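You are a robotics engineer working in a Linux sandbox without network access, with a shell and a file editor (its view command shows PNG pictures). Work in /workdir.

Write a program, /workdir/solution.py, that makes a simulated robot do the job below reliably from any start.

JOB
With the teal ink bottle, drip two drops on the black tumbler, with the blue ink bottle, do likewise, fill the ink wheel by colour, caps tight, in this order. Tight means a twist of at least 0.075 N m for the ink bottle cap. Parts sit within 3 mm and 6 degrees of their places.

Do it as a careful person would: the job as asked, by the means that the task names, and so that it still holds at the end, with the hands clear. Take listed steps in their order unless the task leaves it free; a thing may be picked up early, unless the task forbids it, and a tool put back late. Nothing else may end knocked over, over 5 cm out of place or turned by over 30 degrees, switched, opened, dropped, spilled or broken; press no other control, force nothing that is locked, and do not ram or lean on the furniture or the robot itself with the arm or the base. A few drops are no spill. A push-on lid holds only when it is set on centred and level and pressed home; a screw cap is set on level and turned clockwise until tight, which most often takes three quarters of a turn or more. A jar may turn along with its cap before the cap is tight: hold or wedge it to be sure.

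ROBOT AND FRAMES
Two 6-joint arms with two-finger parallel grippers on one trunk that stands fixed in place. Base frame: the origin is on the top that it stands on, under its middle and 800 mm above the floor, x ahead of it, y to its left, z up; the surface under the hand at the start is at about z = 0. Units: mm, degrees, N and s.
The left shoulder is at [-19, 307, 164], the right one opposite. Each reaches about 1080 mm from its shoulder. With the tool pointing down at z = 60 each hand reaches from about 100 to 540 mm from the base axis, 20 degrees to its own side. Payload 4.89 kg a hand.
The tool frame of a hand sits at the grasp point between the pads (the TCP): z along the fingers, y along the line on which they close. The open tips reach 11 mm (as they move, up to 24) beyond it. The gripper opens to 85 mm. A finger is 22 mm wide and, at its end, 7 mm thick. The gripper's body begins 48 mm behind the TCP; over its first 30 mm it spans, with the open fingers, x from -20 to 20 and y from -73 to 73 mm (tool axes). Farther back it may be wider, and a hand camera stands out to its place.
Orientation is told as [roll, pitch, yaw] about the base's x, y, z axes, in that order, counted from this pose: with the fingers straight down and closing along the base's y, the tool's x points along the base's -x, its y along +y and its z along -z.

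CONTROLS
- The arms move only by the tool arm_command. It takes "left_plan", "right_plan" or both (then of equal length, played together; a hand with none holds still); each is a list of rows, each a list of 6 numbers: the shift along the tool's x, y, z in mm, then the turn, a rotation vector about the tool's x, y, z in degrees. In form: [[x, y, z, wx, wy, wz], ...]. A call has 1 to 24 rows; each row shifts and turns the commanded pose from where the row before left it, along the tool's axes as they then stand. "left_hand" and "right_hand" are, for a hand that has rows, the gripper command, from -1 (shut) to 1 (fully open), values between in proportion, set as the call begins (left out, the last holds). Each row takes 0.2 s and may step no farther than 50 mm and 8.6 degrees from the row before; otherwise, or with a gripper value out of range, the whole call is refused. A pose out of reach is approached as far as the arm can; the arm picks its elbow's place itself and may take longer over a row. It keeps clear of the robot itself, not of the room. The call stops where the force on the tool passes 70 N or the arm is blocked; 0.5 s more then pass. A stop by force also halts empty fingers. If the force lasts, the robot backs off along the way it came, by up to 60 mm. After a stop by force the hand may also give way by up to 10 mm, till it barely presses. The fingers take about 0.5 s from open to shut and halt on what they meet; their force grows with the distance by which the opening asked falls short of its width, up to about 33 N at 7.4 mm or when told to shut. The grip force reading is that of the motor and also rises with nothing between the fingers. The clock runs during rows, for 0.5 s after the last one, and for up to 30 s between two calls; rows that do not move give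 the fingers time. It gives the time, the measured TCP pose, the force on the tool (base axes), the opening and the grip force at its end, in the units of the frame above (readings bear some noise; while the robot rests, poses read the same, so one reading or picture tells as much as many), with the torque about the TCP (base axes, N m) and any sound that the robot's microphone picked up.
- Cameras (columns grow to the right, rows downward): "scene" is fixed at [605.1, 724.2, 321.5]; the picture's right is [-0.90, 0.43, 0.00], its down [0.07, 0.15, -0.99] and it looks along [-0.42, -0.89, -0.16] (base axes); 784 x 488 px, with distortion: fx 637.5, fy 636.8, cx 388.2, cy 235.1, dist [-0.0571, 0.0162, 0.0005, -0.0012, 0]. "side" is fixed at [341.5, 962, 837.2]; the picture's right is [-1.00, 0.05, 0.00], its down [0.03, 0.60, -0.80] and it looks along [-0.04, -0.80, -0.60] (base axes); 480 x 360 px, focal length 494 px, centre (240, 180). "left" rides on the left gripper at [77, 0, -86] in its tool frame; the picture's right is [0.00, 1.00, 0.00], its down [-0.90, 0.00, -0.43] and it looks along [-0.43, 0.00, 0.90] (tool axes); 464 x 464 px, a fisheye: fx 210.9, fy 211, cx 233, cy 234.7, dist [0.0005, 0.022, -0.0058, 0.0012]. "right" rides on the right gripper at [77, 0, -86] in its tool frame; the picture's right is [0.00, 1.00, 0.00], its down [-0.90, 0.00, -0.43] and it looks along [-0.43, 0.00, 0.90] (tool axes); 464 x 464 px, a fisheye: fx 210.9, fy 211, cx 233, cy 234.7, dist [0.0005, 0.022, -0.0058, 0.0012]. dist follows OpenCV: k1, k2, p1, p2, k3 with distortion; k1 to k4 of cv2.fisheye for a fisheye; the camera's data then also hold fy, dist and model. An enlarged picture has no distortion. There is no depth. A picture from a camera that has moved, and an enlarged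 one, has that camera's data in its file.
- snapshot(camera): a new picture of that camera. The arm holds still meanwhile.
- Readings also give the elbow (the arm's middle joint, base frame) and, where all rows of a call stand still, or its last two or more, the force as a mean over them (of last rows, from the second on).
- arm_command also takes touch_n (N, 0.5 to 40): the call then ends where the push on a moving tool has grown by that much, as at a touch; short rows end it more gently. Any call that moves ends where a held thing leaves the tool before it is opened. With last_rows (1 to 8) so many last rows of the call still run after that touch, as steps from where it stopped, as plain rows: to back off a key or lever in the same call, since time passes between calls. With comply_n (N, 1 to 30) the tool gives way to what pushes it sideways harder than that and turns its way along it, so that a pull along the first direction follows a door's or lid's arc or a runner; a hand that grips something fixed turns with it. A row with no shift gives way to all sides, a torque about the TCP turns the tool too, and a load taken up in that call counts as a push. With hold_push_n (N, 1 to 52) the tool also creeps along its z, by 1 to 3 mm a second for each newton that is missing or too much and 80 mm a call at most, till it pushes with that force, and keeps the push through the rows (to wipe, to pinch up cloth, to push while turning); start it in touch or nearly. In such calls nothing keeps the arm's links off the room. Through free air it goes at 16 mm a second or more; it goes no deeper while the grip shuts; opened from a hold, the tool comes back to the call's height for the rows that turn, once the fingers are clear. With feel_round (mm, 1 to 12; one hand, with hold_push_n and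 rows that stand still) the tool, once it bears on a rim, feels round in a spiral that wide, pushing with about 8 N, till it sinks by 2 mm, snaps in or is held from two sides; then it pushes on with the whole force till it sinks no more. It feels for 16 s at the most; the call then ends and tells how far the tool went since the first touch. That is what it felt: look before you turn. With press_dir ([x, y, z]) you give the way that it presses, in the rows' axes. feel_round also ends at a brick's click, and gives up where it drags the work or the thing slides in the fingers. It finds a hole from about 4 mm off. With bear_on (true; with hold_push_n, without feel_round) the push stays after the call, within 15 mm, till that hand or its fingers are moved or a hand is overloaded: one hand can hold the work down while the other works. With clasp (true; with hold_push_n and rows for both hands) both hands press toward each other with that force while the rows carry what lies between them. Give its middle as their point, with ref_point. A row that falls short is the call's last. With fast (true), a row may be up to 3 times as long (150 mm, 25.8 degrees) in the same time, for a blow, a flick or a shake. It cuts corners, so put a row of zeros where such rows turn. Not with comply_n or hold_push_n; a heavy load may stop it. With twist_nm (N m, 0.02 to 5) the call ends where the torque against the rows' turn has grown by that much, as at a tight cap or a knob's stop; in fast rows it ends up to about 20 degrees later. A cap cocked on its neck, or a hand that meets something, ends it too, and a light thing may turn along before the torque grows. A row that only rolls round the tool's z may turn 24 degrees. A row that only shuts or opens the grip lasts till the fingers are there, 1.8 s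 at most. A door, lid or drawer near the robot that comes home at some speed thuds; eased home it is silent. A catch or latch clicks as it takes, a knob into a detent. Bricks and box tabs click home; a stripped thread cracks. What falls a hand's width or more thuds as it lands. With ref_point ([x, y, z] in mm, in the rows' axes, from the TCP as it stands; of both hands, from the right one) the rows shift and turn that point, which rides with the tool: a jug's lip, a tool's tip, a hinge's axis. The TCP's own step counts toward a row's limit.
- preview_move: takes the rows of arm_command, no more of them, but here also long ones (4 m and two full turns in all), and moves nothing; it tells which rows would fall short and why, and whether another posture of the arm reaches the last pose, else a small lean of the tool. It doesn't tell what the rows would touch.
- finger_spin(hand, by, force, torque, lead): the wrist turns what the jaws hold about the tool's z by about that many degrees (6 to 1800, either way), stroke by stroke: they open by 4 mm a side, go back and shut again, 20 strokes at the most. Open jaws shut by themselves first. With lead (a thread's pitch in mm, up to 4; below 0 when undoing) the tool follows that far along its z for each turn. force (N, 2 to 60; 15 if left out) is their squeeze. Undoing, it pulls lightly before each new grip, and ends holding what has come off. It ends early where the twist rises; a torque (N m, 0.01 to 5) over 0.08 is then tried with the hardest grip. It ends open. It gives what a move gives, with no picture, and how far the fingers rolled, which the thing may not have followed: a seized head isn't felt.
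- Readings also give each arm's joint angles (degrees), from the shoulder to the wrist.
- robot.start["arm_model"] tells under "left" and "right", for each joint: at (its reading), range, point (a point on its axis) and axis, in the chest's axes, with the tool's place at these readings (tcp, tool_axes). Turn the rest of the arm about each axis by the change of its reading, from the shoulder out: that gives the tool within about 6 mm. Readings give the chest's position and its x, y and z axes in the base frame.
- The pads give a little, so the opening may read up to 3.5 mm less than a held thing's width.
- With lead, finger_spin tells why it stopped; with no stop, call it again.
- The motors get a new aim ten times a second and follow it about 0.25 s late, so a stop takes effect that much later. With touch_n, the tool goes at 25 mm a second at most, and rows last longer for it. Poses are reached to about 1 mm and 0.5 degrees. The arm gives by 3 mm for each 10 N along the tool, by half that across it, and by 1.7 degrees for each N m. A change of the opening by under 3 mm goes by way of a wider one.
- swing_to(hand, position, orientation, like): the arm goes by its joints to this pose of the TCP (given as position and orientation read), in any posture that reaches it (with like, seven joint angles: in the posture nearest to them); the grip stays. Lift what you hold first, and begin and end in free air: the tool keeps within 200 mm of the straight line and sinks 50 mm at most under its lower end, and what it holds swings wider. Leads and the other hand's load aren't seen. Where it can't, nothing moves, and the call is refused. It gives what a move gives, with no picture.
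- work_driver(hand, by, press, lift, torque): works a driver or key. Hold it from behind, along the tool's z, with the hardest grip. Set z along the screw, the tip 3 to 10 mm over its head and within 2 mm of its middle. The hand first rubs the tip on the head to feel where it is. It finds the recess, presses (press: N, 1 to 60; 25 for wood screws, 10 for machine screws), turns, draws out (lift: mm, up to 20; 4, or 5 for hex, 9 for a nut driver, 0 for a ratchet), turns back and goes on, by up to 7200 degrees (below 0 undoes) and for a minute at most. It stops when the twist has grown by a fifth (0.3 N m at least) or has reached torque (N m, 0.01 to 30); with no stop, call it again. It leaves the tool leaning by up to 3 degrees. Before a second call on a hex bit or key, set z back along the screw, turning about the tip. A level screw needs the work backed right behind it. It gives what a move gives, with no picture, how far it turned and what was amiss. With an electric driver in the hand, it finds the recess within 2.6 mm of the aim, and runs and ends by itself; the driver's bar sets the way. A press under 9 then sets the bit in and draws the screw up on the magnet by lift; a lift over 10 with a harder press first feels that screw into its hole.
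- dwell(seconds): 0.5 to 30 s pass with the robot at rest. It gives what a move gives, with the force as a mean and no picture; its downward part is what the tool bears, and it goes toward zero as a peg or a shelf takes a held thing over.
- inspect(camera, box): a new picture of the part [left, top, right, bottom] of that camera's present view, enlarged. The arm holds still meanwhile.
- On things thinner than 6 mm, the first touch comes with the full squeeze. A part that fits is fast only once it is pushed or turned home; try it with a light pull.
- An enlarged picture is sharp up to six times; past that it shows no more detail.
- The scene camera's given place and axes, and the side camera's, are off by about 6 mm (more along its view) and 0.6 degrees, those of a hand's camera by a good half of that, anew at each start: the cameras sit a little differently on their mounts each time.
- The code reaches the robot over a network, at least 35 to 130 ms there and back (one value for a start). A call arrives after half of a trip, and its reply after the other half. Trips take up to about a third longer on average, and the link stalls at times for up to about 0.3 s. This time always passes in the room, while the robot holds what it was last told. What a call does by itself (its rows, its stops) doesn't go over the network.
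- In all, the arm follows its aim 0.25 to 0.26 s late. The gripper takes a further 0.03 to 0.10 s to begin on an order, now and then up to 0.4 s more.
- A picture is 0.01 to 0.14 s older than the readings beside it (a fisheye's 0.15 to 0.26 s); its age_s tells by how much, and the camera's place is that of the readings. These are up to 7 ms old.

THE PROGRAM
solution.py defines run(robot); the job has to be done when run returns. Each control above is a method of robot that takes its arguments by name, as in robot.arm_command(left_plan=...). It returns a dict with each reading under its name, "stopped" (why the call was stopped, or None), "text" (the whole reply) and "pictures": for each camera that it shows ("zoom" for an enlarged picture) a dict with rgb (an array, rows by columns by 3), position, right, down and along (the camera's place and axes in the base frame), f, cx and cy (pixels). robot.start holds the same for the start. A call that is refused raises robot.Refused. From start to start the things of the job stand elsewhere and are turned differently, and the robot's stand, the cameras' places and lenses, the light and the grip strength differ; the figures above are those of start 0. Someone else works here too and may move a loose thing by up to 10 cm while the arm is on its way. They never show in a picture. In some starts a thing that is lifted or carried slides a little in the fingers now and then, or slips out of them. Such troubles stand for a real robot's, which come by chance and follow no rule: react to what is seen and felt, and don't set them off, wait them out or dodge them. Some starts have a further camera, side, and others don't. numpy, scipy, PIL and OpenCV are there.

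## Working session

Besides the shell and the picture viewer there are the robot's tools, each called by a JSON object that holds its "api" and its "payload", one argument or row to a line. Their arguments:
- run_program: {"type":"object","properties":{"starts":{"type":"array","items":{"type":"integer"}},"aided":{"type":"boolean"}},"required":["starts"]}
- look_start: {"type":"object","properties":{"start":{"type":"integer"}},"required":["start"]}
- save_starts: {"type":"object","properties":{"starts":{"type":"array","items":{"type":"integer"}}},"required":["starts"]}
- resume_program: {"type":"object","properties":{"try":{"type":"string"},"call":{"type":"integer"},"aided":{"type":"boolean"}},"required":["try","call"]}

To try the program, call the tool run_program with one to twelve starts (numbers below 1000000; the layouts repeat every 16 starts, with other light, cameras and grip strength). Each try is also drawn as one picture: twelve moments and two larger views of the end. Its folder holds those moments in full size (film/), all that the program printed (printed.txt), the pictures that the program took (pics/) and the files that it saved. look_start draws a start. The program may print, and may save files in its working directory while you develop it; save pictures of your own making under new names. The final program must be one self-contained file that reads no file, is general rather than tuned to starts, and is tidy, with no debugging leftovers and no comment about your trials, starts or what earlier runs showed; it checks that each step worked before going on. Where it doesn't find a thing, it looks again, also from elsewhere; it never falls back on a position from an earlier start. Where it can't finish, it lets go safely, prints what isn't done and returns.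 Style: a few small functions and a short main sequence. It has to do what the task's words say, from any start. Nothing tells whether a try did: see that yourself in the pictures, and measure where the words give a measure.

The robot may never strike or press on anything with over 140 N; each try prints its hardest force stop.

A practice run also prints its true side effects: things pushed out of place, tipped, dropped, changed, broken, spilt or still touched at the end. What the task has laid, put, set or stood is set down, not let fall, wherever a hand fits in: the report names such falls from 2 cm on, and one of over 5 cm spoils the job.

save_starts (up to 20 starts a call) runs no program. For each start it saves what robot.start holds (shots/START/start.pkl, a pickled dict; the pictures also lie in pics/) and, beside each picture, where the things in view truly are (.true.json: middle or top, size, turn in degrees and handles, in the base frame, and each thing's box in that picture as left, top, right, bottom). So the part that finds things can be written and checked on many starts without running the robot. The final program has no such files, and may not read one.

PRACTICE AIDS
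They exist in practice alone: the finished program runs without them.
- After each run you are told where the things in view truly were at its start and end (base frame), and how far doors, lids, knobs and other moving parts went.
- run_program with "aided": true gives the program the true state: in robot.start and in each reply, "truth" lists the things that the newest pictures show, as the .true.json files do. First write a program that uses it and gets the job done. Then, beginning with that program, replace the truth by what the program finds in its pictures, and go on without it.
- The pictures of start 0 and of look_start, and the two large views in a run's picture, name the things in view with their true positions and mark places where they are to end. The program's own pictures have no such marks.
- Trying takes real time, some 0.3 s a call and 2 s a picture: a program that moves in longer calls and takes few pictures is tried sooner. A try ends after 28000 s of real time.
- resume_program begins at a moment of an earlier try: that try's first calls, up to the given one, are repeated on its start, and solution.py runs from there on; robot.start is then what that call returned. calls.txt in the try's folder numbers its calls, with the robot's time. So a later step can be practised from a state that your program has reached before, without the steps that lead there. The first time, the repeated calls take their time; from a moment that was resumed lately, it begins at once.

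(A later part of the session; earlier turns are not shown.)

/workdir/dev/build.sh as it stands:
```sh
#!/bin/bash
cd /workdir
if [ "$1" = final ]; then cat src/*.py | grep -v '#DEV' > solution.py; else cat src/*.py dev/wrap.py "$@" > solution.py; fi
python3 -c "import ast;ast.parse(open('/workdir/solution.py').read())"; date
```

```bash
cd /workdir && cat src/d_*.py src/e_*.py
```

```text
# ---------------------------------------------------------------- the table

class Bench:
    """What is known of the table, and of the work done on it."""

    def __init__(self, start):
        bases = [start["arm_model"][side]["point"][0] for side in ("left", "right")]
        self.left_base, self.right_base = np.array(bases)
        self.fixtures = TRUNK + [(x, y, 160, 95) for x, y, _ in bases]
        self.things, self.seated, self.drops, self.tight = [], {}, [], set()
        self.uncapped = list(INKS)
        self.wheel = self.wells = self.tumbler = None

    def bottle(self, colour):
        for thing in self.things:
            if thing.colour == colour:
                return thing
        raise Trouble(f"the {colour} bottle is not in sight")

    def well(self, colour):
        return level(rim_centres(self.wheel)[self.wells[COLOURS.index(colour)]], WELL_FLOOR)

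    def workable(self, point):
        return (apart(point, self.wheel) > WHEEL_RADIUS and point[0] < self.wheel[0] + 110
                and apart(point, self.left_base) < REACH + 60)

    def awkward(self, point):
        return apart(point, self.right_base) < 145 or apart(point, self.left_base) > REACH

    def room(self, position, angles, but=None):
        """The least gap between the hand and anything else or the end of its reach, up to AMPLE."""
        others = [thing.balls for thing in [*self.things, *self.seated.values()] if thing is not but]
        wells = [[x, y, 8, 19] for x, y, _ in rim_centres(self.wheel)]
        wrist = position + posed(angles) @ HAND[-1, :3]
        return min(gap(position, angles, np.vstack([self.fixtures, wells, *others])),
                   REACH + AMPLE - apart(wrist, self.left_base), AMPLE)

    def roomy_yaw(self, position, near, but=None):
        """The yaw that gives an upright hand most room, and of those the nearest to a given one."""
        return max(sorted(YAWS, key=lambda yaw: abs(yaw - near)),
                   key=lambda yaw: self.room(position, (yaw, 0, 0), but))

    def free_spot(self, *grasps):
        """A place off the tumbler's parchment with room for each grasp (offset, angles)."""
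        first = level(self.tumbler[0], 0) + [-220, 55, 0]
        spots = sorted(grid(first, 140, 10)[14:21].reshape(-1, 3), key=partial(apart, first))
        return max(spots, key=lambda spot: min(self.room(spot + offset, angles)
                                               for offset, angles in grasps))


def hover(hand, point, yaw):
    """Bring the camera straight above the point."""
    hand.travel(level(point, CARRY + 10) + CAMERA_OFFSET * heading(yaw), (yaw, 0, 0))


def calibrate(hand, bench):
    """Learn how the camera sits on the hand by looking at the wheel from all sides."""
    views = []
    for yaw, offset in ((-180, (0, 60, 160)), (-90, (-60, 0, 240)), (0, (0, 60, 160)),
                        (90, (-60, 0, 160))):
        hand.travel(level(bench.wheel, 0) + offset, (yaw, 0, 0), 160 if views else CARRY)
        views.append(hand.look(level(bench.wheel, WELL_RIM), 95))
    hand.mount, bench.wheel = fit_mount(views, bench.wheel)
    shares = rim_colours(View(views[-1].picture, hand.mount), bench.wheel)
    bench.wells = linear_sum_assignment(shares.T, maximize=True)[1]


def locate_wheel(hand, bench):
    """Find the wheel's pose anew from above, and return that view."""
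    hover(hand, bench.wheel, hand.angles[0])
    view = hand.look(level(bench.wheel, WELL_RIM), 105)
    score, rough = rough_wheel([view], bench.wheel, 24)
    if score < 0.15:
        raise Trouble("the wheel is not where it was")
    pose = exact_wheel(view, rough)
    shares = rim_colours(view, pose)
    notches = np.argmax([np.roll(shares, -n, 0)[bench.wells].trace() for n in range(len(shares))])
    bench.wheel = pose + [0, 0, notches * 360 / len(shares)]
    for colour, bottle in bench.seated.items():
        bottle.foot = bench.well(colour)
    log("wheel", score, bench.wheel, seen_rims(view, pose, 3)[1])  #DEV
    return view


def examine(hand, guess):
    """Look down on what may be a thing; return it, a bottle with its shades, or else None."""
    hover(hand, guess.middle, 70)
    view = hand.look(guess.middle, 38 if guess.stands else 80)
    score, thing = fit_closely(view, guess)
    if guess.shape != "cap":
        colour = SHADES[ink_shades(view, thing).argmax()]
        score, thing = fit_closely(view, replace(guess, shape=shape_of(colour)))
        thing.shades = ink_shades(view, thing)
    log("colour", guess.foot, score, thing.foot, thing.shades, thing.shape, thing.axis)  #DEV
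    return thing if score > FOUND[thing.shape][thing.posture] else None


def identify(hand, guesses, known, colours, cap_count):
    """Examine the guesses, but for known bottles, till all these colours and caps are seen."""
    bottles, caps = [], []
    for guess in guesses:
        unseen = colours - {SHADES[bottle.shades.argmax()] for bottle in bottles}
        kind, lack = (caps, len(caps) < cap_count) if guess.shape == "cap" else (bottles, unseen)
        if lack and not any(map(guess.overlaps, caps + bottles)):
            twins = [old for old in known if old.shape == guess.shape
                     and norm(old.balls - guess.balls, axis=1).max() < 6]
            thing = replace(twins[0], colour=None) if twins else examine(hand, guess)
            if thing and not any(map(thing.overlaps, caps + bottles)):
                kind.append(thing)
    suits = np.reshape([bottle.shades * 0.98 ** rank for rank, bottle in enumerate(bottles)],
                       (-1, len(SHADES))) * [shade in colours for shade in SHADES]
    for i, j in zip(*linear_sum_assignment(suits, maximize=True)):
        if suits[i, j] > 0.25:
            bottles[i].colour, bottles[i].shape = SHADES[j], shape_of(SHADES[j])
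    return caps + bottles


def survey(hand, bench, offset):
    """Look the whole table over from two sides."""
    views = []
    for position, yaw in STATIONS:
        hand.travel(position + offset, (yaw, 0, 0), width=85)
        views.append(hand.glance())
    score, wheel = rough_wheel(views, np.array([350, -150, 0]), 350)
    log("survey wheel", score, wheel)  #DEV
    if score < 0.15:
        raise Trouble("the wheel is not in sight")
    bench.wheel = wheel
    if bench.tumbler is None:
        calibrate(hand, bench)
        views = [View(view.picture, hand.mount) for view in views]
        near, far = bench.tumbler = sorted(find_tumbler(views), key=partial(apart, bench.wheel))
        bench.fixtures += [[*point, TUMBLER_RADIUS] for point in np.linspace(near, far, 10)[1:]]
        log("tumbler", near, far)  #DEV
    else:
        locate_wheel(hand, bench)
    complete = {*bench.seated, *(thing.colour for thing in bench.things)} >= {*COLOURS}
    colours = {*SHADES} - {*bench.seated}
    guesses = guess_things(views, {"cap", *map(shape_of, colours)}, bench.workable)
    bench.things = identify(hand, guesses, bench.things if complete else [], colours,
                            len(bench.uncapped))


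# ---------------------------------------------------------------- taking and setting down

def locate(hand, thing):
    """Find the thing anew, from where the hand is."""
    score, seen = fit_closely(hand.look(thing.middle, 55 if thing.stands else 75), thing)
    log("locate", thing.shape, thing.colour, score, thing.foot, seen.foot, seen.axis)  #DEV
    if score < FOUND[thing.shape][thing.posture] or apart(seen.middle, thing.middle) > 17:
        raise Trouble("a thing is not where it was")
    thing.foot, thing.axis = seen.foot, seen.axis


def approach(hand, thing, yaw, opening):
    hand.travel(level(thing.middle, 135), (yaw, 0, 0), width=opening)
    locate(hand, thing)


def straddle(hand, thing, grasp):
    """Lower the open fingers on both sides of the thing."""
    hand.settle(level(grasp, 2 * thing.middle[2] + 28))
    hand.sink(grasp[2], 5)
    if hand.position[2] > grasp[2] + 4:
        raise Trouble("something is in the way of the fingers")


def lift(hand, bench, thing):
    if hand.width < 13 or hand.squeeze < 2:
        raise Trouble("the fingers have missed")
    hand.hold(thing)
    bench.things.remove(thing)
    hand.rise()


def take(hand, bench, thing, grasp):
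    straddle(hand, thing, grasp)
    hand.grip(0)
    lift(hand, bench, thing)


def grasps_on(thing):
    """The poses (position, angles) in which a hand that may lean can take the thing."""
    if thing.stands:
        top = level(thing.middle, GRIP_HEIGHT[thing.shape] + 2)
        return [(top - 8 * heading(yaw), (yaw, -20, 0)) for yaw in YAWS]
    return [(level(thing.at(along), 28) + 0.3 * tilt * heading(yaw), (yaw, tilt, 0))
            for along in ([7] if thing.shape == "cap" else [28, 36, 12]) for tilt in (0, 20, -20)
            for yaw in bearing(thing.axis) + np.arange(-2, 2) * 180 if YAWS[0] <= yaw <= YAWS[-1]]


def take_awkward(hand, bench, thing):
    """Lift a thing by the roomiest grasp that is in reach."""
    hover(hand, thing.middle, 70)
    locate(hand, thing)
    for grasp, angles in sorted(grasps_on(thing), key=lambda pose: -bench.room(*pose, thing)):
        if hand.reaches(grasp, angles):
            hand.travel(level(grasp, 135), angles, width=35 if thing.stands else 2 * thing.radius + 12)
            return take(hand, bench, thing, grasp)
    raise Trouble("a thing is out of reach")


def pick(hand, bench, thing):
    """Lift a thing by its top; one that fell or is hard to reach is first stood in the open."""
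    if thing.posture != UPRIGHT:
        thing = stand_up(hand, bench, thing)
    elif bench.awkward(thing.foot):
        take_awkward(hand, bench, thing)
        thing = set_aside(hand, bench, (AISLE, *hand.angles[1:]))
    height = GRIP_HEIGHT[thing.shape]
    approach(hand, thing, bench.roomy_yaw(thing.at(height), hand.angles[0], thing), 35)
    take(hand, bench, thing, thing.at(height))


def lower(hand, foot, angles, margin, force=3):
    """Lower the held thing's foot on a point till it touches; tell how far above that it is."""
    goal = foot - posed(angles) @ hand.held.foot
    hand.travel(goal + margin * UP, angles)
    hand.settle(goal + margin * UP)
    if not hand.sink(goal[2] - 7, force):
        raise Trouble("the held thing has touched nothing")
    return hand.position[2] - goal[2]


def set_down(hand, bench, foot, angles, margin=22):
    """Set the held thing on the table and return it."""
    lower(hand, foot, angles, margin)
    thing = replace(hand.held, foot=foot, axis=hand.axes @ hand.held.axis)
    thing.axis = UP if thing.stands else heading(bearing(thing.axis))
    bench.things.append(thing)
    hand.release(16)
    hand.rise(135)
    return thing


def set_aside(hand, bench, angles, margin=22):
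    spot = bench.free_spot((-posed(angles) @ hand.held.foot, angles))
    return set_down(hand, bench, spot, angles, margin)


def stand_up(hand, bench, thing):
    """Lay a fallen thing where there is room, take it with a leaning hand and swing it upright."""
    along = 22 if thing.shape == "cap" else 35
    take_awkward(hand, bench, thing)
    yaw = AISLE if hand.held.axis[0] > 0 else AISLE - 180
    lay = SIDEWAYS if thing.posture == UPTURNED else (yaw, *hand.angles[1:])
    leaning, upright = (AISLE, -30, 0), (AISLE, 60, 0)
    spot = bench.free_spot((26 * UP, lay), (26 * UP, leaning), (along * UP, upright))
    thing = set_down(hand, bench, level(spot + along * heading(AISLE), thing.radius), lay)
    approach(hand, thing, AISLE, 44)
    hand.move((level(thing.at(along), 135), (bearing(-thing.axis), *leaning[1:])))
    take(hand, bench, thing, level(thing.at(along), 26))
    return set_down(hand, bench, spot, upright)


def let_go(hand, bench):
    """Free the hand safely, whatever it was doing."""
    hand.held_width = 8
    if hand.slipped or not hand.held:
        hand.release()
    above = level(hand.position, min(max(hand.position[2], CARRY) + 30, 300))
    hand.move((above, hand.angles), (above, hand.angles * [1, 1, 0]))
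    if hand.held:
        set_aside(hand, bench, (AISLE, hand.angles[1], 0), 45)
```

```bash
cd /workdir && cat src/f_*.py; cat dev/wrap.py; cat dev/sm.sh
```

```text
# ---------------------------------------------------------------- the steps of the job

def hold_gently(hand):
    """Close on a bottle's body hard enough to lift it and no harder; return the opening asked."""
    opening = 26
    for _ in range(8):
        hand.grip(opening)
        if hand.squeeze < 2.9:
            opening -= 0.4
        elif hand.squeeze > 5.5:
            opening += 0.3
            hand.grip(34)
        else:
            return opening
    raise Trouble("the fingers find no gentle hold")


def squeeze_drop(hand, top, opening):
    """Squeeze little by little till a new blot shows under the nozzle; return the opening asked."""
    before, squeezes = blueness(hand.look(top, 40), top), [hand.squeeze] * 2
    for opening in np.arange(opening - 0.25, 15, -0.25):
        hand.grip(opening)
        squeezes.append(hand.squeeze)
        if squeezes[-1] > min(squeezes[-3:]) + 1:
            change = (blueness(hand.look(top, 40), top) - before).max()
            log("blot", change, hand.squeeze)  #DEV
            if change > 0.15:
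                return opening
    raise Trouble("no drop has come")


def take_from_side(hand, bench, bottle):
    """Stand a bottle in a cleared place and lift it by its body; return the opening asked."""
    spot, reach = level(bench.tumbler[0], 0) + [-165, -20, 0], level(5 * heading(AISLE), 32)
    for other in list(bench.things):
        if other is not bottle and gap(spot + reach, SIDEWAYS, other.balls) < 0.7 * AMPLE:
            pick(hand, bench, other)
            set_aside(hand, bench, DOWNWARD)
    pick(hand, bench, bottle)
    bottle = set_down(hand, bench, spot, DOWNWARD)
    approach(hand, bottle, AISLE, 46)
    hand.move((level(bottle.foot + reach, 125), SIDEWAYS))
    straddle(hand, bottle, bottle.foot + reach)
    opening = hold_gently(hand)
    lift(hand, bench, bottle)
    return opening


def drip(hand, bench, ink):
    """Turn the bottle over the tumbler and squeeze out its drops, each on a place of its own."""
    opening = take_from_side(hand, bench, bench.bottle(ink))
    near, far = bench.tumbler
    yaw = bearing(far - near) - 90
    upright, over = (yaw, 70, 0), (yaw, 70, 168)
    while bench.drops.count(ink) < DROPS:
        top = near + (45 + 38 * len(bench.drops)) * heading(yaw + 90) + TUMBLER_RADIUS * UP
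        goal = top + level(15 * heading(yaw), 55) - posed(over) @ hand.held.at(hand.held.length)
        if not hand.angles[2]:
            hand.travel(goal + 30 * UP, upright)
        hand.move((goal, over), (goal, over), stride=20)
        opening = squeeze_drop(hand, top, opening)
        bench.drops.append(ink)
    hand.move((hand.position + 30 * UP, upright))
    set_aside(hand, bench, SIDEWAYS)


def seat(hand, bench, colour):
    """Stand a bottle in the well of its colour."""
    pick(hand, bench, bench.bottle(colour))
    locate_wheel(hand, bench)
    well = bench.well(colour)
    yaw = bench.roomy_yaw(well + GRIP_HEIGHT["capped"] * UP, hand.angles[0])
    short = lower(hand, well, (yaw, 0, 0), 30, force=9)
    log("seat", colour, short)  #DEV
    if short > 9 and short - feel_round(hand) > 9:
        raise Trouble(f"the {colour} bottle does not go into its well")
    bench.seated[colour] = replace(hand.held, foot=well, axis=UP)
    hand.release()


def feel_round(hand):
    """Search for the opening under the held thing; tell how far it has sunk."""
    height = hand.position[2]
    hand.play([STILL] * 2, hold_push_n=8, feel_round=3.5)
    return height - hand.position[2]


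def set_cap(hand, bench, colour):
    """Set a loose cap on a bottle in the wheel and start its thread."""
    caps = [thing for thing in bench.things if thing.shape == "cap"]
    if not caps:
        raise Trouble("no loose cap is in sight")
    pick(hand, bench, caps[0])
    locate_wheel(hand, bench)
    neck = bench.well(colour) + CAP_SEAT * UP
    for poke in range(20):
        short = lower(hand, neck + 0.7 * spiral(poke), (YAWS[-1], 0, 0), 40)
        log("cap", colour, short)  #DEV
        past_tip = short < COLLAR
        if short < 6 or (past_tip and short - feel_round(hand) < 8):
            break
    else:
        raise Trouble("the cap does not go on its neck")
    hand.held, bench.seated[colour].shape = None, "capped"
    bench.uncapped.remove(colour)
    turn(hand, 230, hold_push_n=10)
    hand.release()


def turn(hand, degrees, **options):
    """Turn clockwise about the tool's axis; tell whether the twist asked for was met."""
    yaw = hand.angles[0] - degrees / 2
    try:
        return hand.play([STILL] * 4 + [[0, 0, 0, 0, 0, degrees / 20]] * 20, **options)
    finally:
        hand.angles = np.array([yaw + wrap(hand.reading["left_orientation"][2] - yaw), 0, 0])


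def tighten(hand, bench, colour):
    """Bear down on the cap's collar, so that the bottle cannot turn along, and twist the cap."""
    home = bench.well(colour) + (CAP_SEAT + COLLAR + FINGERTIPS) * UP
    for _ in range(4):
        hand.travel(home + 28 * UP, (YAWS[-1], 0, 0), home[2] + 28, width=24)
        hand.settle(home + 9 * UP)
        hand.grip(15)
        if not hand.sink(home[2] - 6) or hand.position[2] > home[2] + 6:
            raise Trouble(f"the cap of the {colour} bottle is not where it should be")
        hand.grip(0)
        hand.play([STILL] * 3, hold_push_n=40, bear_on=True)
        met = turn(hand, 160, hold_push_n=40, twist_nm=0.13)
        log("tight", colour, met, hand.position[2] - home[2])  #DEV
        down = hand.position[2] < home[2] + 2
        hand.shift(hand.position + 3 * UP, width=24)
        if met and down:
            bench.tight.add(colour)
            return
    raise Trouble(f"the cap of the {colour} bottle does not get tight")


def work(hand, bench):
    """Do what is left of the job."""
    for ink in INKS:
        if bench.drops.count(ink) < DROPS:
            drip(hand, bench, ink)
    for bottle in sorted(bench.things, key=lambda thing: (not thing.stands, -thing.foot[1])):
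        if bottle.colour in COLOURS:
            seat(hand, bench, bottle.colour)
    if len(bench.seated) < len(COLOURS):
        raise Trouble("a bottle is not in sight")
    while bench.uncapped:
        set_cap(hand, bench, bench.uncapped[0])
    locate_wheel(hand, bench)
    for colour in COLOURS:
        if colour not in bench.tight:
            tighten(hand, bench, colour)
    hand.rise()


def undone(bench):
    return ([f"dripping the {ink} ink" for ink in INKS if bench.drops.count(ink) < DROPS]
            + [f"seating the {colour} bottle" for colour in COLOURS if colour not in bench.seated]
            + [f"tightening the {colour} cap" for colour in COLOURS if colour not in bench.tight])


def run(robot):
    robot = Spy(robot)  #DEV
    hand, bench = Hand(robot), Bench(robot.start)
    for attempt in range(ATTEMPTS):
        try:
            if bench.wheel is None:
                hand.travel(np.array([400, 0, 300]), (0, 0, 0), 300)
                park_right_arm(robot)
            survey(hand, bench, 10 * spiral(attempt))
            work(hand, bench)
            break
        except (Trouble, robot.Refused) as trouble:
            print("Trouble:", trouble)
            log("TROUBLE", trouble)  #DEV
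            for _ in range(3):
                with suppress(Trouble, robot.Refused):
                    let_go(hand, bench)
                    break
    print("Not done: " + ", ".join(undone(bench)) if undone(bench) else "Done.")

# ---- DEV
import pickle, base64, json, time as _time
np.set_printoptions(suppress=True, linewidth=220, precision=2)
_LOG = []
def log(*a):
    with open('log.txt', 'a') as f:
        print(*[round(float(x), 2) if isinstance(x, (float, np.floating)) else np.array(x) if isinstance(x, list) and x and isinstance(x[0], (float, np.floating)) else x for x in a], file=f)
class Spy:
    def __init__(s, r, n=0): s.r = r; s.start = r.start; s.Refused = r.Refused; s.n = n; s.truth = {}; s.note(r.start)
    def note(s, o):
        if 'truth' in o:
            with open('truth.jsonl', 'a') as f: print(json.dumps([s.n, o['truth']]), file=f)
            s.truth = o['truth']
    def __getattr__(s, name):
        def call(**k):
            o = getattr(s.r, name)(**k); s.n += 1; s.note(o)
            k = {a: len(b) if a.endswith('plan') else round((b + 1) * 42.5, 1) if a.endswith('_hand') else b for a, b in k.items()}
            if 'left_position' in o:
                log('  #%d' % s.n, name[:5], ' '.join('%s=%s' % (a.replace('left_', ''), b) for a, b in k.items()), 't', o['time_s'], o['left_position'], o['left_orientation'], 'F', o['left_force'], 'M', o['left_moment'][2], 'w', o['left_width'], 'g', o['left_grip_force'], 'q7', o['left_joint angles'][6], 'STOP ' + str(o['stopped'])[:150] if o['stopped'] else '', {a: b for a, b in o.items() if not a.startswith(('left', 'right', 'chest', 'stopped')) and a not in ('text', 'pictures', 'truth', 'time_s', 'arm_model')} or '')
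            else: log('  #%d' % s.n, name)
            return o
        return call
#!/bin/bash
# summary of runs
for d in /workdir/runs/$1; do echo "== $(basename $d) $(grep -o ' t [0-9.]*' $d/log.txt | tail -1)"; awk '/^  #/{n=$1} /^blot/{printf "%s%s ",($2>0.15?"*":""),$3; if($2>0.07&&$2<0.25)printf "(%s) ",$2} /^seat/{printf "%s:%.0f ",substr($2,1,2),$3} /^cap /{printf "CAP%s:%.0f ",substr($2,1,1),$3} /^tight/{printf "T%s%s:%.0f ",substr($2,1,2),($3=="True"?"":"!"),$4} /^TROUBLE/{printf "\n   %s %s\n",n,substr($0,9,70)} /^check/{printf "%s ",$3} END{print ""}' $d/log.txt; done
```

```bash
cd /workdir && dev/build.sh && dev/sm.sh '040_*' && grep -v '^guess' runs/040_start63/log.txt | cut -c1-210 | sed -n 1,140p
```

```text
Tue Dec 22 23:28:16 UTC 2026
== 040_start63  t 410.4
bl:-0 pi:0 
  #1 dwell seconds=0.5 t 186.3 [ 174.  -298.   220.7] [  0.    0.  -20.1] F [0.1 0.8 0.2] M -0.01 w 8.0 g 0.1 q7 50.3  
  #2 snapshot
  #3 arm_c plan=1 hand=85.0 t 187.9 [ 174.  -298.   220.6] [  0.    0.  -20.1] F [-0.4 -0.9  0.2] M 0.02 w 85.0 g 0.0 q7 50.2  
  #4 arm_c plan=10 t 190.6 [ 489.3 -226.7  203.6] [  0.    0.1 -20.1] F [-0.3 -0.2 -0.6] M 0.0 w 85.0 g 0.0 q7 26.4  
  #5 inspect
wheel 0.68 [ 415.25 -200.84   99.98] [1.05 1.14 1.16 1.15 0.   1.16 1.05 1.07 1.09]
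  #6 arm_c plan=11 hand=85.0 t 194.3 [298.3 120.3 256.8] [ 0.1 -0.2  0.1] F [0.1 0.6 0. ] M 0.03 w 85.0 g 0.0 q7 31.3  
  #7 snapshot
  #8 arm_c plan=8 hand=85.0 t 196.9 [ 260.3 -110.8  232.6] [ 0.3 -0.2  0.1] F [ 0.7  0.5 -0.6] M 0.01 w 85.0 g 0.1 q7 55.8  
  #9 snapshot
  #10 arm_c plan=7 hand=85.0 t 199.3 [ 256.3 -331.2  227.4] [-0.1  0.3 29.8] F [ 1.1  0.  -0.4] M -0.03 w 85.0 g 0.1 q7 95.1  
  #11 snapshot
  #12 arm_c plan=24 hand=85.0 t 205.2 [ 348.7 -322.3  231.4] [  -0.1   -0.2 -136.5] F [-0.3  0.4 -0.1] M -0.03 w 85.0 g 0.1 q7 -77.5  
  #13 arm_c plan=7 hand=85.0 t 207.2 [ 374.  -318.2  232.8] [   0.2   -0.1 -179.9] F [ 0.4 -0.2 -0.4] M 0.0 w 85.0 g 0.0 q7 -122.7  
  #14 snapshot
  #15 arm_c plan=7 hand=85.0 t 209.6 [ 366.3 -100.2  230.2] [  -0.2    0.  -179.9] F [ 0.2  0.4 -0.2] M 0.02 w 85.0 g 0.0 q7 -133.1  
  #16 snapshot
  #17 arm_c plan=7 hand=85.0 t 212.0 [372.3 119.9 260.3] [   0.1    0.1 -179.9] F [ 0.4 -0.5  0.2] M -0.01 w 85.0 g 0.1 q7 -154.0  
  #18 snapshot
survey wheel 0.53 [ 415.75 -199.08   20.  ]
  #19 arm_c plan=10 t 216.8 [ 339.1 -200.8  198.2] [  -0.2    0.1 -179.9] F [0.3 0.4 0.7] M 0.03 w 85.0 g 0.1 q7 -125.4  
  #20 inspect
wheel 0.69 [ 415.23 -200.66  100.01] [1.04 1.08 1.1  1.11 0.   1.13 1.02 1.06 1.09]
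  #21 arm_c plan=24 t 237.5 [210.4  -5.1 200.7] [  0.   0. -11.] F [0.2 0.1 0.6] M -0.03 w 85.0 g 0.2 q7 42.3  
  #22 arm_c plan=12 t 240.5 [149.9  88.4 202.7] [ 0.   0.  69.9] F [-0.3  0.1 -0.6] M 0.0 w 85.0 g 0.0 q7 121.8  
  #23 inspect
colour [125.    13.75   0.  ] 0.64 [124.16  12.92   0.  ] [0.   0.   0.   0.   0.   1.   0.   0.   0.   0.05] open [0. 0. 1.]
  #24 arm_c plan=11 t 243.8 [ 372.7 -247.5  200.8] [ 0.1 -0.1 69.9] F [-0.7 -0.7 -0.3] M 0.01 w 85.0 g 0.1 q7 124.3  
  #25 inspect
colour [ 347.5  -321.25    0.  ] 0.41 [ 347.67 -322.04    0.  ] [0.57 0.   0.01 1.   0.   0.   0.   0.   0.   0.03] capped [0. 0. 1.]
  #26 arm_c plan=7 t 246.2 [232.6 -90.5 196.6] [-0.1  0.1 69.9] F [-0.7 -0.3 -0.4] M 0.0 w 85.0 g 0.2 q7 126.8  
  #27 inspect
colour [ 206.25 -158.75    0.  ] 0.37 [ 207.83 -159.31    0.  ] [0. 0. 0. 0. 0. 0. 0. 0. 0. 1.] capped [0. 0. 1.]
  #28 arm_c plan=5 t 248.3 [327.  -89.8 201.8] [ 0.   0.1 69.9] F [-0.1  0.4 -0.4] M -0.06 w 85.0 g 0.0 q7 118.7  
  #29 inspect
colour [ 301.25 -163.75    0.  ] 0.39 [ 299.77 -164.79    0.  ] [0.   1.   0.11 0.   0.   0.   0.   0.   0.01 0.17] capped [0. 0. 1.]
  #30 arm_c plan=6 t 250.5 [ 186.4 -102.2  198.7] [-0.1  0.  69.9] F [ 0.2 -0.5 -0.3] M 0.0 w 85.0 g 0.0 q7 131.8  
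  #31 inspect
colour [ 161.25 -173.75    0.  ] 0.42 [ 161.33 -175.7     0.  ] None cap [0. 0. 1.]
  #32 arm_c plan=4 t 252.4 [ 176.9 -159.6  201.2] [ 0.   0.  69.9] F [-1.5 -0.5  0.8] M 0.03 w 85.0 g 0.1 q7 135.4  
  #33 inspect
colour [ 148.75 -233.75    0.  ] 0.47 [ 149.94 -234.71    0.  ] None cap [0. 0. 1.]
  #34 arm_c plan=6 t 254.6 [ 245.7 -292.2  199.9] [ 0.   0.  70.4] F [-0.3  0.6  0.6] M -0.01 w 85.0 g 0.0 q7 135.3  
  #35 inspect
colour [ 218.75 -365.      0.  ] 0.42 [ 220.73 -363.04    0.  ] [0.   0.01 0.   0.   0.   0.   0.   0.   1.   0.1 ] capped [0. 0. 1.]
  #36 arm_c plan=4 t 256.4 [ 321.7 -325.1  199.6] [ 0.2  0.  69.8] F [0.1 0.4 0. ] M -0.01 w 85.0 g 0.2 q7 130.7  
  #37 inspect
colour [ 297.5 -397.5    0. ] 0.43 [ 298.5  -397.87    0.  ] [1.   0.   0.06 0.75 0.   0.   0.   0.   0.   0.05] capped [0. 0. 1.]
  #38 arm_c plan=6 t 258.7 [ 321.7 -153.1  199.8] [ 0.1  0.1 69.9] F [ 0.2  0.3 -1. ] M -0.01 w 85.0 g 0.0 q7 123.0  
  #39 inspect
colour [ 291.25 -225.      0.  ] 0.41 [ 292.18 -223.87    0.  ] [0.1  0.06 1.   0.   0.   0.   0.   0.   0.   0.04] capped [0. 0. 1.]
  #40 arm_c plan=5 t 260.7 [ 325. -265.  199.] [ 0.1 -0.1 70.3] F [ 0.1  0.8 -0.6] M 0.02 w 85.0 g 0.1 q7 128.7  
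  #41 inspect
colour [ 300.   -338.75    0.  ] 0.35 [ 297.45 -340.45    0.  ] [0.   0.   0.   0.   1.   0.   0.   0.   0.   0.08] capped [0. 0. 1.]
  #42 arm_c plan=4 t 262.6 [ 273.1 -238.5  198. ] [-0.4  0.  69.8] F [0.2 0.7 0.8] M -0.02 w 85.0 g 0.1 q7 130.9  
  #43 inspect
colour [ 246.25 -307.5     0.  ] 0.4 [ 245.54 -305.9     0.  ] [0.   0.   0.   0.   0.   0.   0.   1.   0.   0.78] capped [0. 0. 1.]
  #44 arm_c plan=8 t 265.1 [ 497.3 -342.7  199.9] [-0.1  0.2 69.9] F [-0.9 -0.6 -0.6] M -0.03 w 85.0 g 0.0 q7 121.2  
  #45 inspect
colour [ 476.25 -421.25    0.  ] 0.12 [ 483.35 -429.2     0.  ] [0. 0. 0. 0. 0. 0. 0. 0. 0. 1.] capped [0. 0. 1.]
  #46 arm_c plan=4 t 267.1 [ 417.5 -314.9  200.4] [-0.1  0.2 70.4] F [0.1 0.2 0.5] M -0.03 w 85.0 g 0.1 q7 125.0  
  #47 inspect
colour [ 393.75 -387.5     0.  ] 0.29 [ 393.03 -394.85    0.  ] [1.   0.   0.21 0.36 0.   0.   0.   0.   0.   0.27] capped [0. 0. 1.]
  #48 arm_c plan=4 t 269.0 [ 374.3 -373.1  200.1] [ 0.  -0.4 69.9] F [0.2 0.3 0.4] M 0.0 w 85.0 g 0.1 q7 129.3  
  #49 inspect
colour [ 346.25 -445.      0.  ] 0.18 [ 347.22 -448.52    0.  ] [1.   0.   0.13 0.45 0.   0.   0.   0.49 0.   0.14] capped [0. 0. 1.]
  #50 arm_c plan=3 t 270.6 [ 366.2 -386.2  201.9] [-0.1  0.2 69.9] F [-0.2 -0.6  0.7] M -0.01 w 85.0 g 0.0 q7 130.1  
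  #51 inspect
colour [ 318.71 -496.13   14.2 ] 0.29 [ 317.37 -502.     14.2 ] [0.   0.   0.   0.   0.   0.   0.   1.   0.   0.05] capped [0.5  0.87 0.  ]
  #52 arm_c plan=3 t 272.9 [ 366.7 -385.1  200.1] [ 0.   0.2 69.9] F [ 0.3 -0.2 -0.6] M 0.01 w 85.0 g 0.0 q7 130.1  
  #53 inspect
colour [ 319.45 -494.5    14.2 ] 0.29 [ 317.37 -502.11   14.2 ] [0.   0.   0.   0.   0.   0.   0.   1.   0.   0.05] capped [0.5  0.87 0.  ]
  #54 arm_c plan=6 t 275.6 [ 468.3 -357.2  200.8] [ 0.1  0.  69.9] F [-0.2 -0.8  1. ] M 0.02 w 85.0 g 0.0 q7 123.4  
  #55 inspect
colour [ 477.5  -423.75    0.  ] 0.11 [ 475.08 -423.42    0.  ] [0. 0. 0. 0. 0. 0. 0. 0. 0. 1.] capped [0. 0. 1.]
  #56 arm_c plan=10 t 278.8 [ 230.5 -116.   198.9] [ 0.   0.1 69.9] F [-0.6 -1.1  0.3] M -0.01 w 85.0 g 0.1 q7 128.5  
  #57 inspect
colour [ 205.   -183.75    0.  ] 0.16 [ 205.92 -168.08    0.  ] [0. 0. 0. 0. 0. 0. 0. 0. 0. 1.] capped [0. 0. 1.]
  #58 arm_c plan=10 t 281.8 [546.1 -77.4 201.2] [ 0.1  0.  70.4] F [-0.3 -0.1 -0.1] M -0.05 w 85.0 g 0.1 q7 105.0  
  #59 inspect
colour [ 521.25 -156.25    0.  ] 0.16 [ 533.79 -150.91    0.  ] [0.04 1.   0.2  0.02 0.   0.   0.   0.   0.   0.03] capped [0. 0. 1.]
  #60 arm_c plan=11 t 285.1 [ 207.5 -240.8  200.8] [-0.5 -0.1 69.9] F [ 0.  -0.2 -0.4] M 0.0 w 85.0 g 0.1 q7 136.1  
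  #61 inspect
colour [ 180.   -311.25    0.  ] 0.21 [ 175.61 -312.34    0.  ] [0.   0.12 0.03 0.   0.   0.   1.   0.   0.   0.17] open [0. 0. 1.]
  #62 arm_c plan=11 t 288.3 [544.9 -57.  195.4] [ 0.1  0.1 69.9] F [ 0.7 -0.3  0.3] M 0.0 w 85.0 g 0.0 q7 103.1  
  #63 inspect
colour [ 518.75 -130.      0.  ] 0.1 [ 527.98 -131.61    0.  ] [0.   1.   0.26 0.   0.   0.   0.   0.   0.   0.02] capped [0. 0. 1.]
  #64 arm_c plan=5 t 290.4 [ 542.5 -162.6  200.5] [ 0.1  0.  69.9] F [-0.7  0.9 -0.5] M -0.03 w 85.0 g 0.1 q7 110.1  
  #65 inspect
colour [ 516.25 -235.      0.  ] 0.11 [ 503.52 -225.34    0.  ] [0.   0.   0.   0.   0.   1.   0.   0.   0.   0.23] open [0. 0. 1.]
  #66 arm_c plan=3 t 292.0 [ 544.5 -160.3  200.6] [ 0.1  0.  69.9] F [0.2 0.8 0.3] M -0.02 w 85.0 g 0.1 q7 109.8  
  #67 inspect
colour [ 517.5 -232.5    0. ] 0.1 [ 503.6  -224.19    0.  ] [0.   0.   0.   0.   0.   1.   0.   0.   0.   0.26] open [0. 0. 1.]
  #68 arm_c plan=12 t 295.5 [ 136.3 -289.7  200.7] [ 0.  -0.1 70.4] F [-0.2  0.   0. ] M 0.03 w 85.0 g 0.1 q7 143.5  
  #69 inspect
colour [ 107.5 -360.     0. ] 0.17 [ 108.83 -369.47    0.  ] [0. 0. 0. 0. 0. 0. 0. 0. 0. 1.] capped [0. 0. 1.]
  #70 arm_c plan=3 t 297.1 [ 167.5 -299.1  198.2] [ 0.1  0.  69.9] F [-0.5 -0.1  0.9] M 0.03 w 85.0 g 0.0 q7 140.8  
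  #71 inspect
colour [ 101.28 -382.41   14.2 ] 0.18 [ 183.96 -371.9    14.2 ] [0.   0.   0.   0.   0.   0.   1.   0.   0.   0.29] capped [-1.   -0.05 -0.  ]
  #72 arm_c plan=7 t 300.2 [ 366.  -381.8  202. ] [ 0.1  0.  69.9] F [ 0.5  0.1 -0.4] M 0.0 w 85.0 g 0.1 q7 130.0  
  #73 inspect
colour [ 316.28 -495.1    14.2 ] 0.28 [ 317.4  -502.55   14.2 ] [0.   0.   0.   0.   0.   0.   0.   1.   0.   0.06] capped [0.5  0.87 0.  ]
  #74 arm_c plan=3 t 302.4 [ 392.5 -354.   197.3] [-0.3  0.1 69.9] F [0.3 0.3 0. ] M 0.01 w 85.0 g 0.0 q7 127.6  
  #75 inspect
colour [ 365.   -423.75    0.  ] 0.18 [ 383.   -409.01    0.  ] [1.   0.   0.25 0.36 0.   0.   0.02 0.   0.   0.75] capped [0. 0. 1.]
  #76 arm_c plan=7 t 304.9 [ 204.5 -254.3  201.2] [ 0.   0.  70.3] F [-0.4  0.4 -0.5] M -0.01 w 85.0 g 0.1 q7 137.0  
  #77 inspect
colour [ 180. -325.    0.] 0.21 [ 173.75 -324.63    0.  ] [0.   0.   0.   0.   0.   0.   1.   0.   0.   0.11] open [0. 0. 1.]
  #78 arm_c plan=3 t 306.5 [ 198.3 -263.9  199.9] [ 0.1  0.  69.8] F [ 1.   0.1 -0.5] M 0.0 w 85.0 g 0.1 q7 137.2  
  #79 inspect
colour [ 173.46 -292.82   14.2 ] 0.49 [ 172.79 -310.07   14.2 ] [0.   0.   0.   0.   0.   0.   1.   0.   0.   0.07] open [ 0.03 -1.   -0.  ]
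  #80 arm_c plan=3 t 308.8 [ 201.5 -279.6  200.6] [ 0.1  0.  69.8] F [-0.1  0.7  0.2] M 0.0 w 85.0 g 0.1 q7 137.5  
  #81 inspect
locate open blue 0.47 [ 172.79 -310.07   14.2 ] [ 172.92 -309.83   14.2 ] [ 0.03 -1.   -0.  ]
  #82 preview_move
  #83 arm_c plan=24 hand=40.4 t 315.1 [ 175.2 -314.8  190.7] [  0.1 -19.  -81.1] F [ 1.   0.7 -0.4] M -0.03 w 40.7 g 0.0 q7 -11.0  
  #84 arm_c plan=5 hand=40.4 t 316.7 [ 174.7 -318.7  134.6] [  0.  -20.  -87.6] F [-0.3 -0.1 -0.3] M 0.01 w 40.7 g 0.2 q7 -17.8  
  #85 arm_c plan=5 t 318.5 [ 172.5 -313.3   55.3] [  0.  -20.  -87.6] F [-0.5  0.1  0.1] M 0.01 w 40.7 g 0.1 q7 -17.8  
  #86 arm_c plan=2 t 319.5 [ 173.  -315.4   56.1] [  0.  -20.  -87.6] F [-0.7 -0.2  0.1] M 0.02 w 40.7 g 0.2 q7 -17.8  
  #87 arm_c plan=7 touch_n=5 t 321.5 [ 173.2 -314.8   28.9] [  0.  -20.  -87.6] F [-0.3  0.2  0.2] M -0.03 w 40.7 g 0.1 q7 -17.8  
  #88 arm_c plan=1 hand=0.0 t 322.5 [ 173.2 -314.8   29.1] [  0.  -20.  -87.6] F [0.4 0.3 0.7] M 0.0 w 28.2 g 19.9 q7 -17.8  
  #89 arm_c plan=8 t 324.7 [ 172.3 -315.7  190.3] [  0.  -20.  -87.6] F [-0.6 -0.5 -1.8] M 0.01 w 28.2 g 20.2 q7 -17.7  
  #90 arm_c plan=22 t 330.1 [210.3  14.7  51.1] [  0.  -19.9 160. ] F [-0.3 -0.6 -0.6] M 0.03 w 28.2 g 19.8 q7 -155.0  
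  #91 arm_c plan=2 t 331.1 [208.3  14.5  51.3] [  0.  -19.9 160. ] F [0.3 0.  0.2] M -0.04 w 28.2 g 19.6 q7 -154.8  
  #92 arm_c plan=7 touch_n=3 t 332.9 [206.9  13.4  29.9] [  0.  -19.9 160. ] F [0.6 0.1 0.5] M 0.02 w 28.2 g 19.8 q7 -154.6 STOP stopped in row 6 (left hand): the force on the tool changed by as much as was ask
  #93 arm_c plan=1 hand=44.2 t 333.9 [207.   13.4  30. ] [  0.  -19.9 160. ] F [-0.2 -0.6  0.1] M 0.02 w 44.3 g 0.0 q7 -154.6  
  #94 arm_c plan=6 t 335.7 [207.9  15.9 135.9] [  0.  -19.9 160. ] F [ 0.1 -0.3  0.2] M -0.02 w 44.3 g 0.1 q7 -154.9  
  #95 arm_c plan=24 hand=44.0 t 341.1 [181.4  22.9 188. ] [  0.   -5.3 -66.7] F [-0.6  0.  -0.6] M -0.01 w 44.3 g 0.0 q7 -13.3  
  #96 arm_c plan=11 hand=44.0 t 343.9 [172.3  25.6 135.6] [ -0.2   0.1 -20.2] F [ 0.  -0.4 -0.2] M -0.04 w 44.3 g 0.0 q7 34.7  
  #97 inspect
locate open blue 0.46 [212.89  13.03  14.2 ] [211.66  10.01  14.2 ] [-0.94  0.35  0.  ]
  #98 arm_c plan=7 t 346.7 [178.9  22.9 134.7] [  0.2 -30.1 -20.3] F [ 0.6 -0.2  0.3] M 0.02 w 44.3 g 0.1 q7 42.7  
  #99 arm_c plan=5 t 348.3 [179.   21.5  55.6] [  0.2 -30.1 -20.3] F [ 0.  -0.9 -0.3] M 0.06 w 44.3 g 0.1 q7 42.8  
  #100 arm_c plan=2 t 349.3 [179.4  22.7  56.5] [  0.2 -30.1 -20.3] F [-0.4  0.3 -0.6] M 0.01 w 44.3 g 0.0 q7 42.7  
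  #101 arm_c plan=8 touch_n=5 t 351.5 [179.   23.4  24.7] [  0.2 -30.1 -20.3] F [ 0.1  1.  -0.1] M 0.0 w 44.3 g 0.0 q7 42.6  
  #102 arm_c plan=1 hand=0.0 t 353.0 [178.7  23.1  26. ] [  0.1 -30.2 -20.3] F [-0.3  1.1  3.2] M 0.0 w 28.0 g 20.1 q7 42.7  
  #103 arm_c plan=8 t 355.2 [181.   23.1 187.3] [  0.3 -30.2 -20.4] F [ 0.1 -1.  -0.6] M 0.02 w 28.0 g 20.4 q7 42.4  
  #104 arm_c plan=19 t 359.6 [189.7  19.   55.2] [  0.1  60.1 -19.8] F [-0.6  1.2 -0.4] M -0.04 w 28.0 g 19.6 q7 11.4  
  #105 arm_c plan=2 t 360.6 [191.1  21.3  59. ] [  0.1  60.1 -19.8] F [ 0.  -0.5 -1.2] M 0.03 w 28.0 g 19.4 q7 11.2  
  #106 arm_c plan=8 touch_n=3 t 362.8 [191.   22.1  36.3] [  0.2  60.1 -19.8] F [-0.2 -0.5  1.1] M -0.03 w 28.0 g 19.9 q7 11.2 STOP stopped in row 8 (left hand): the force on the tool changed by as much as was 
```

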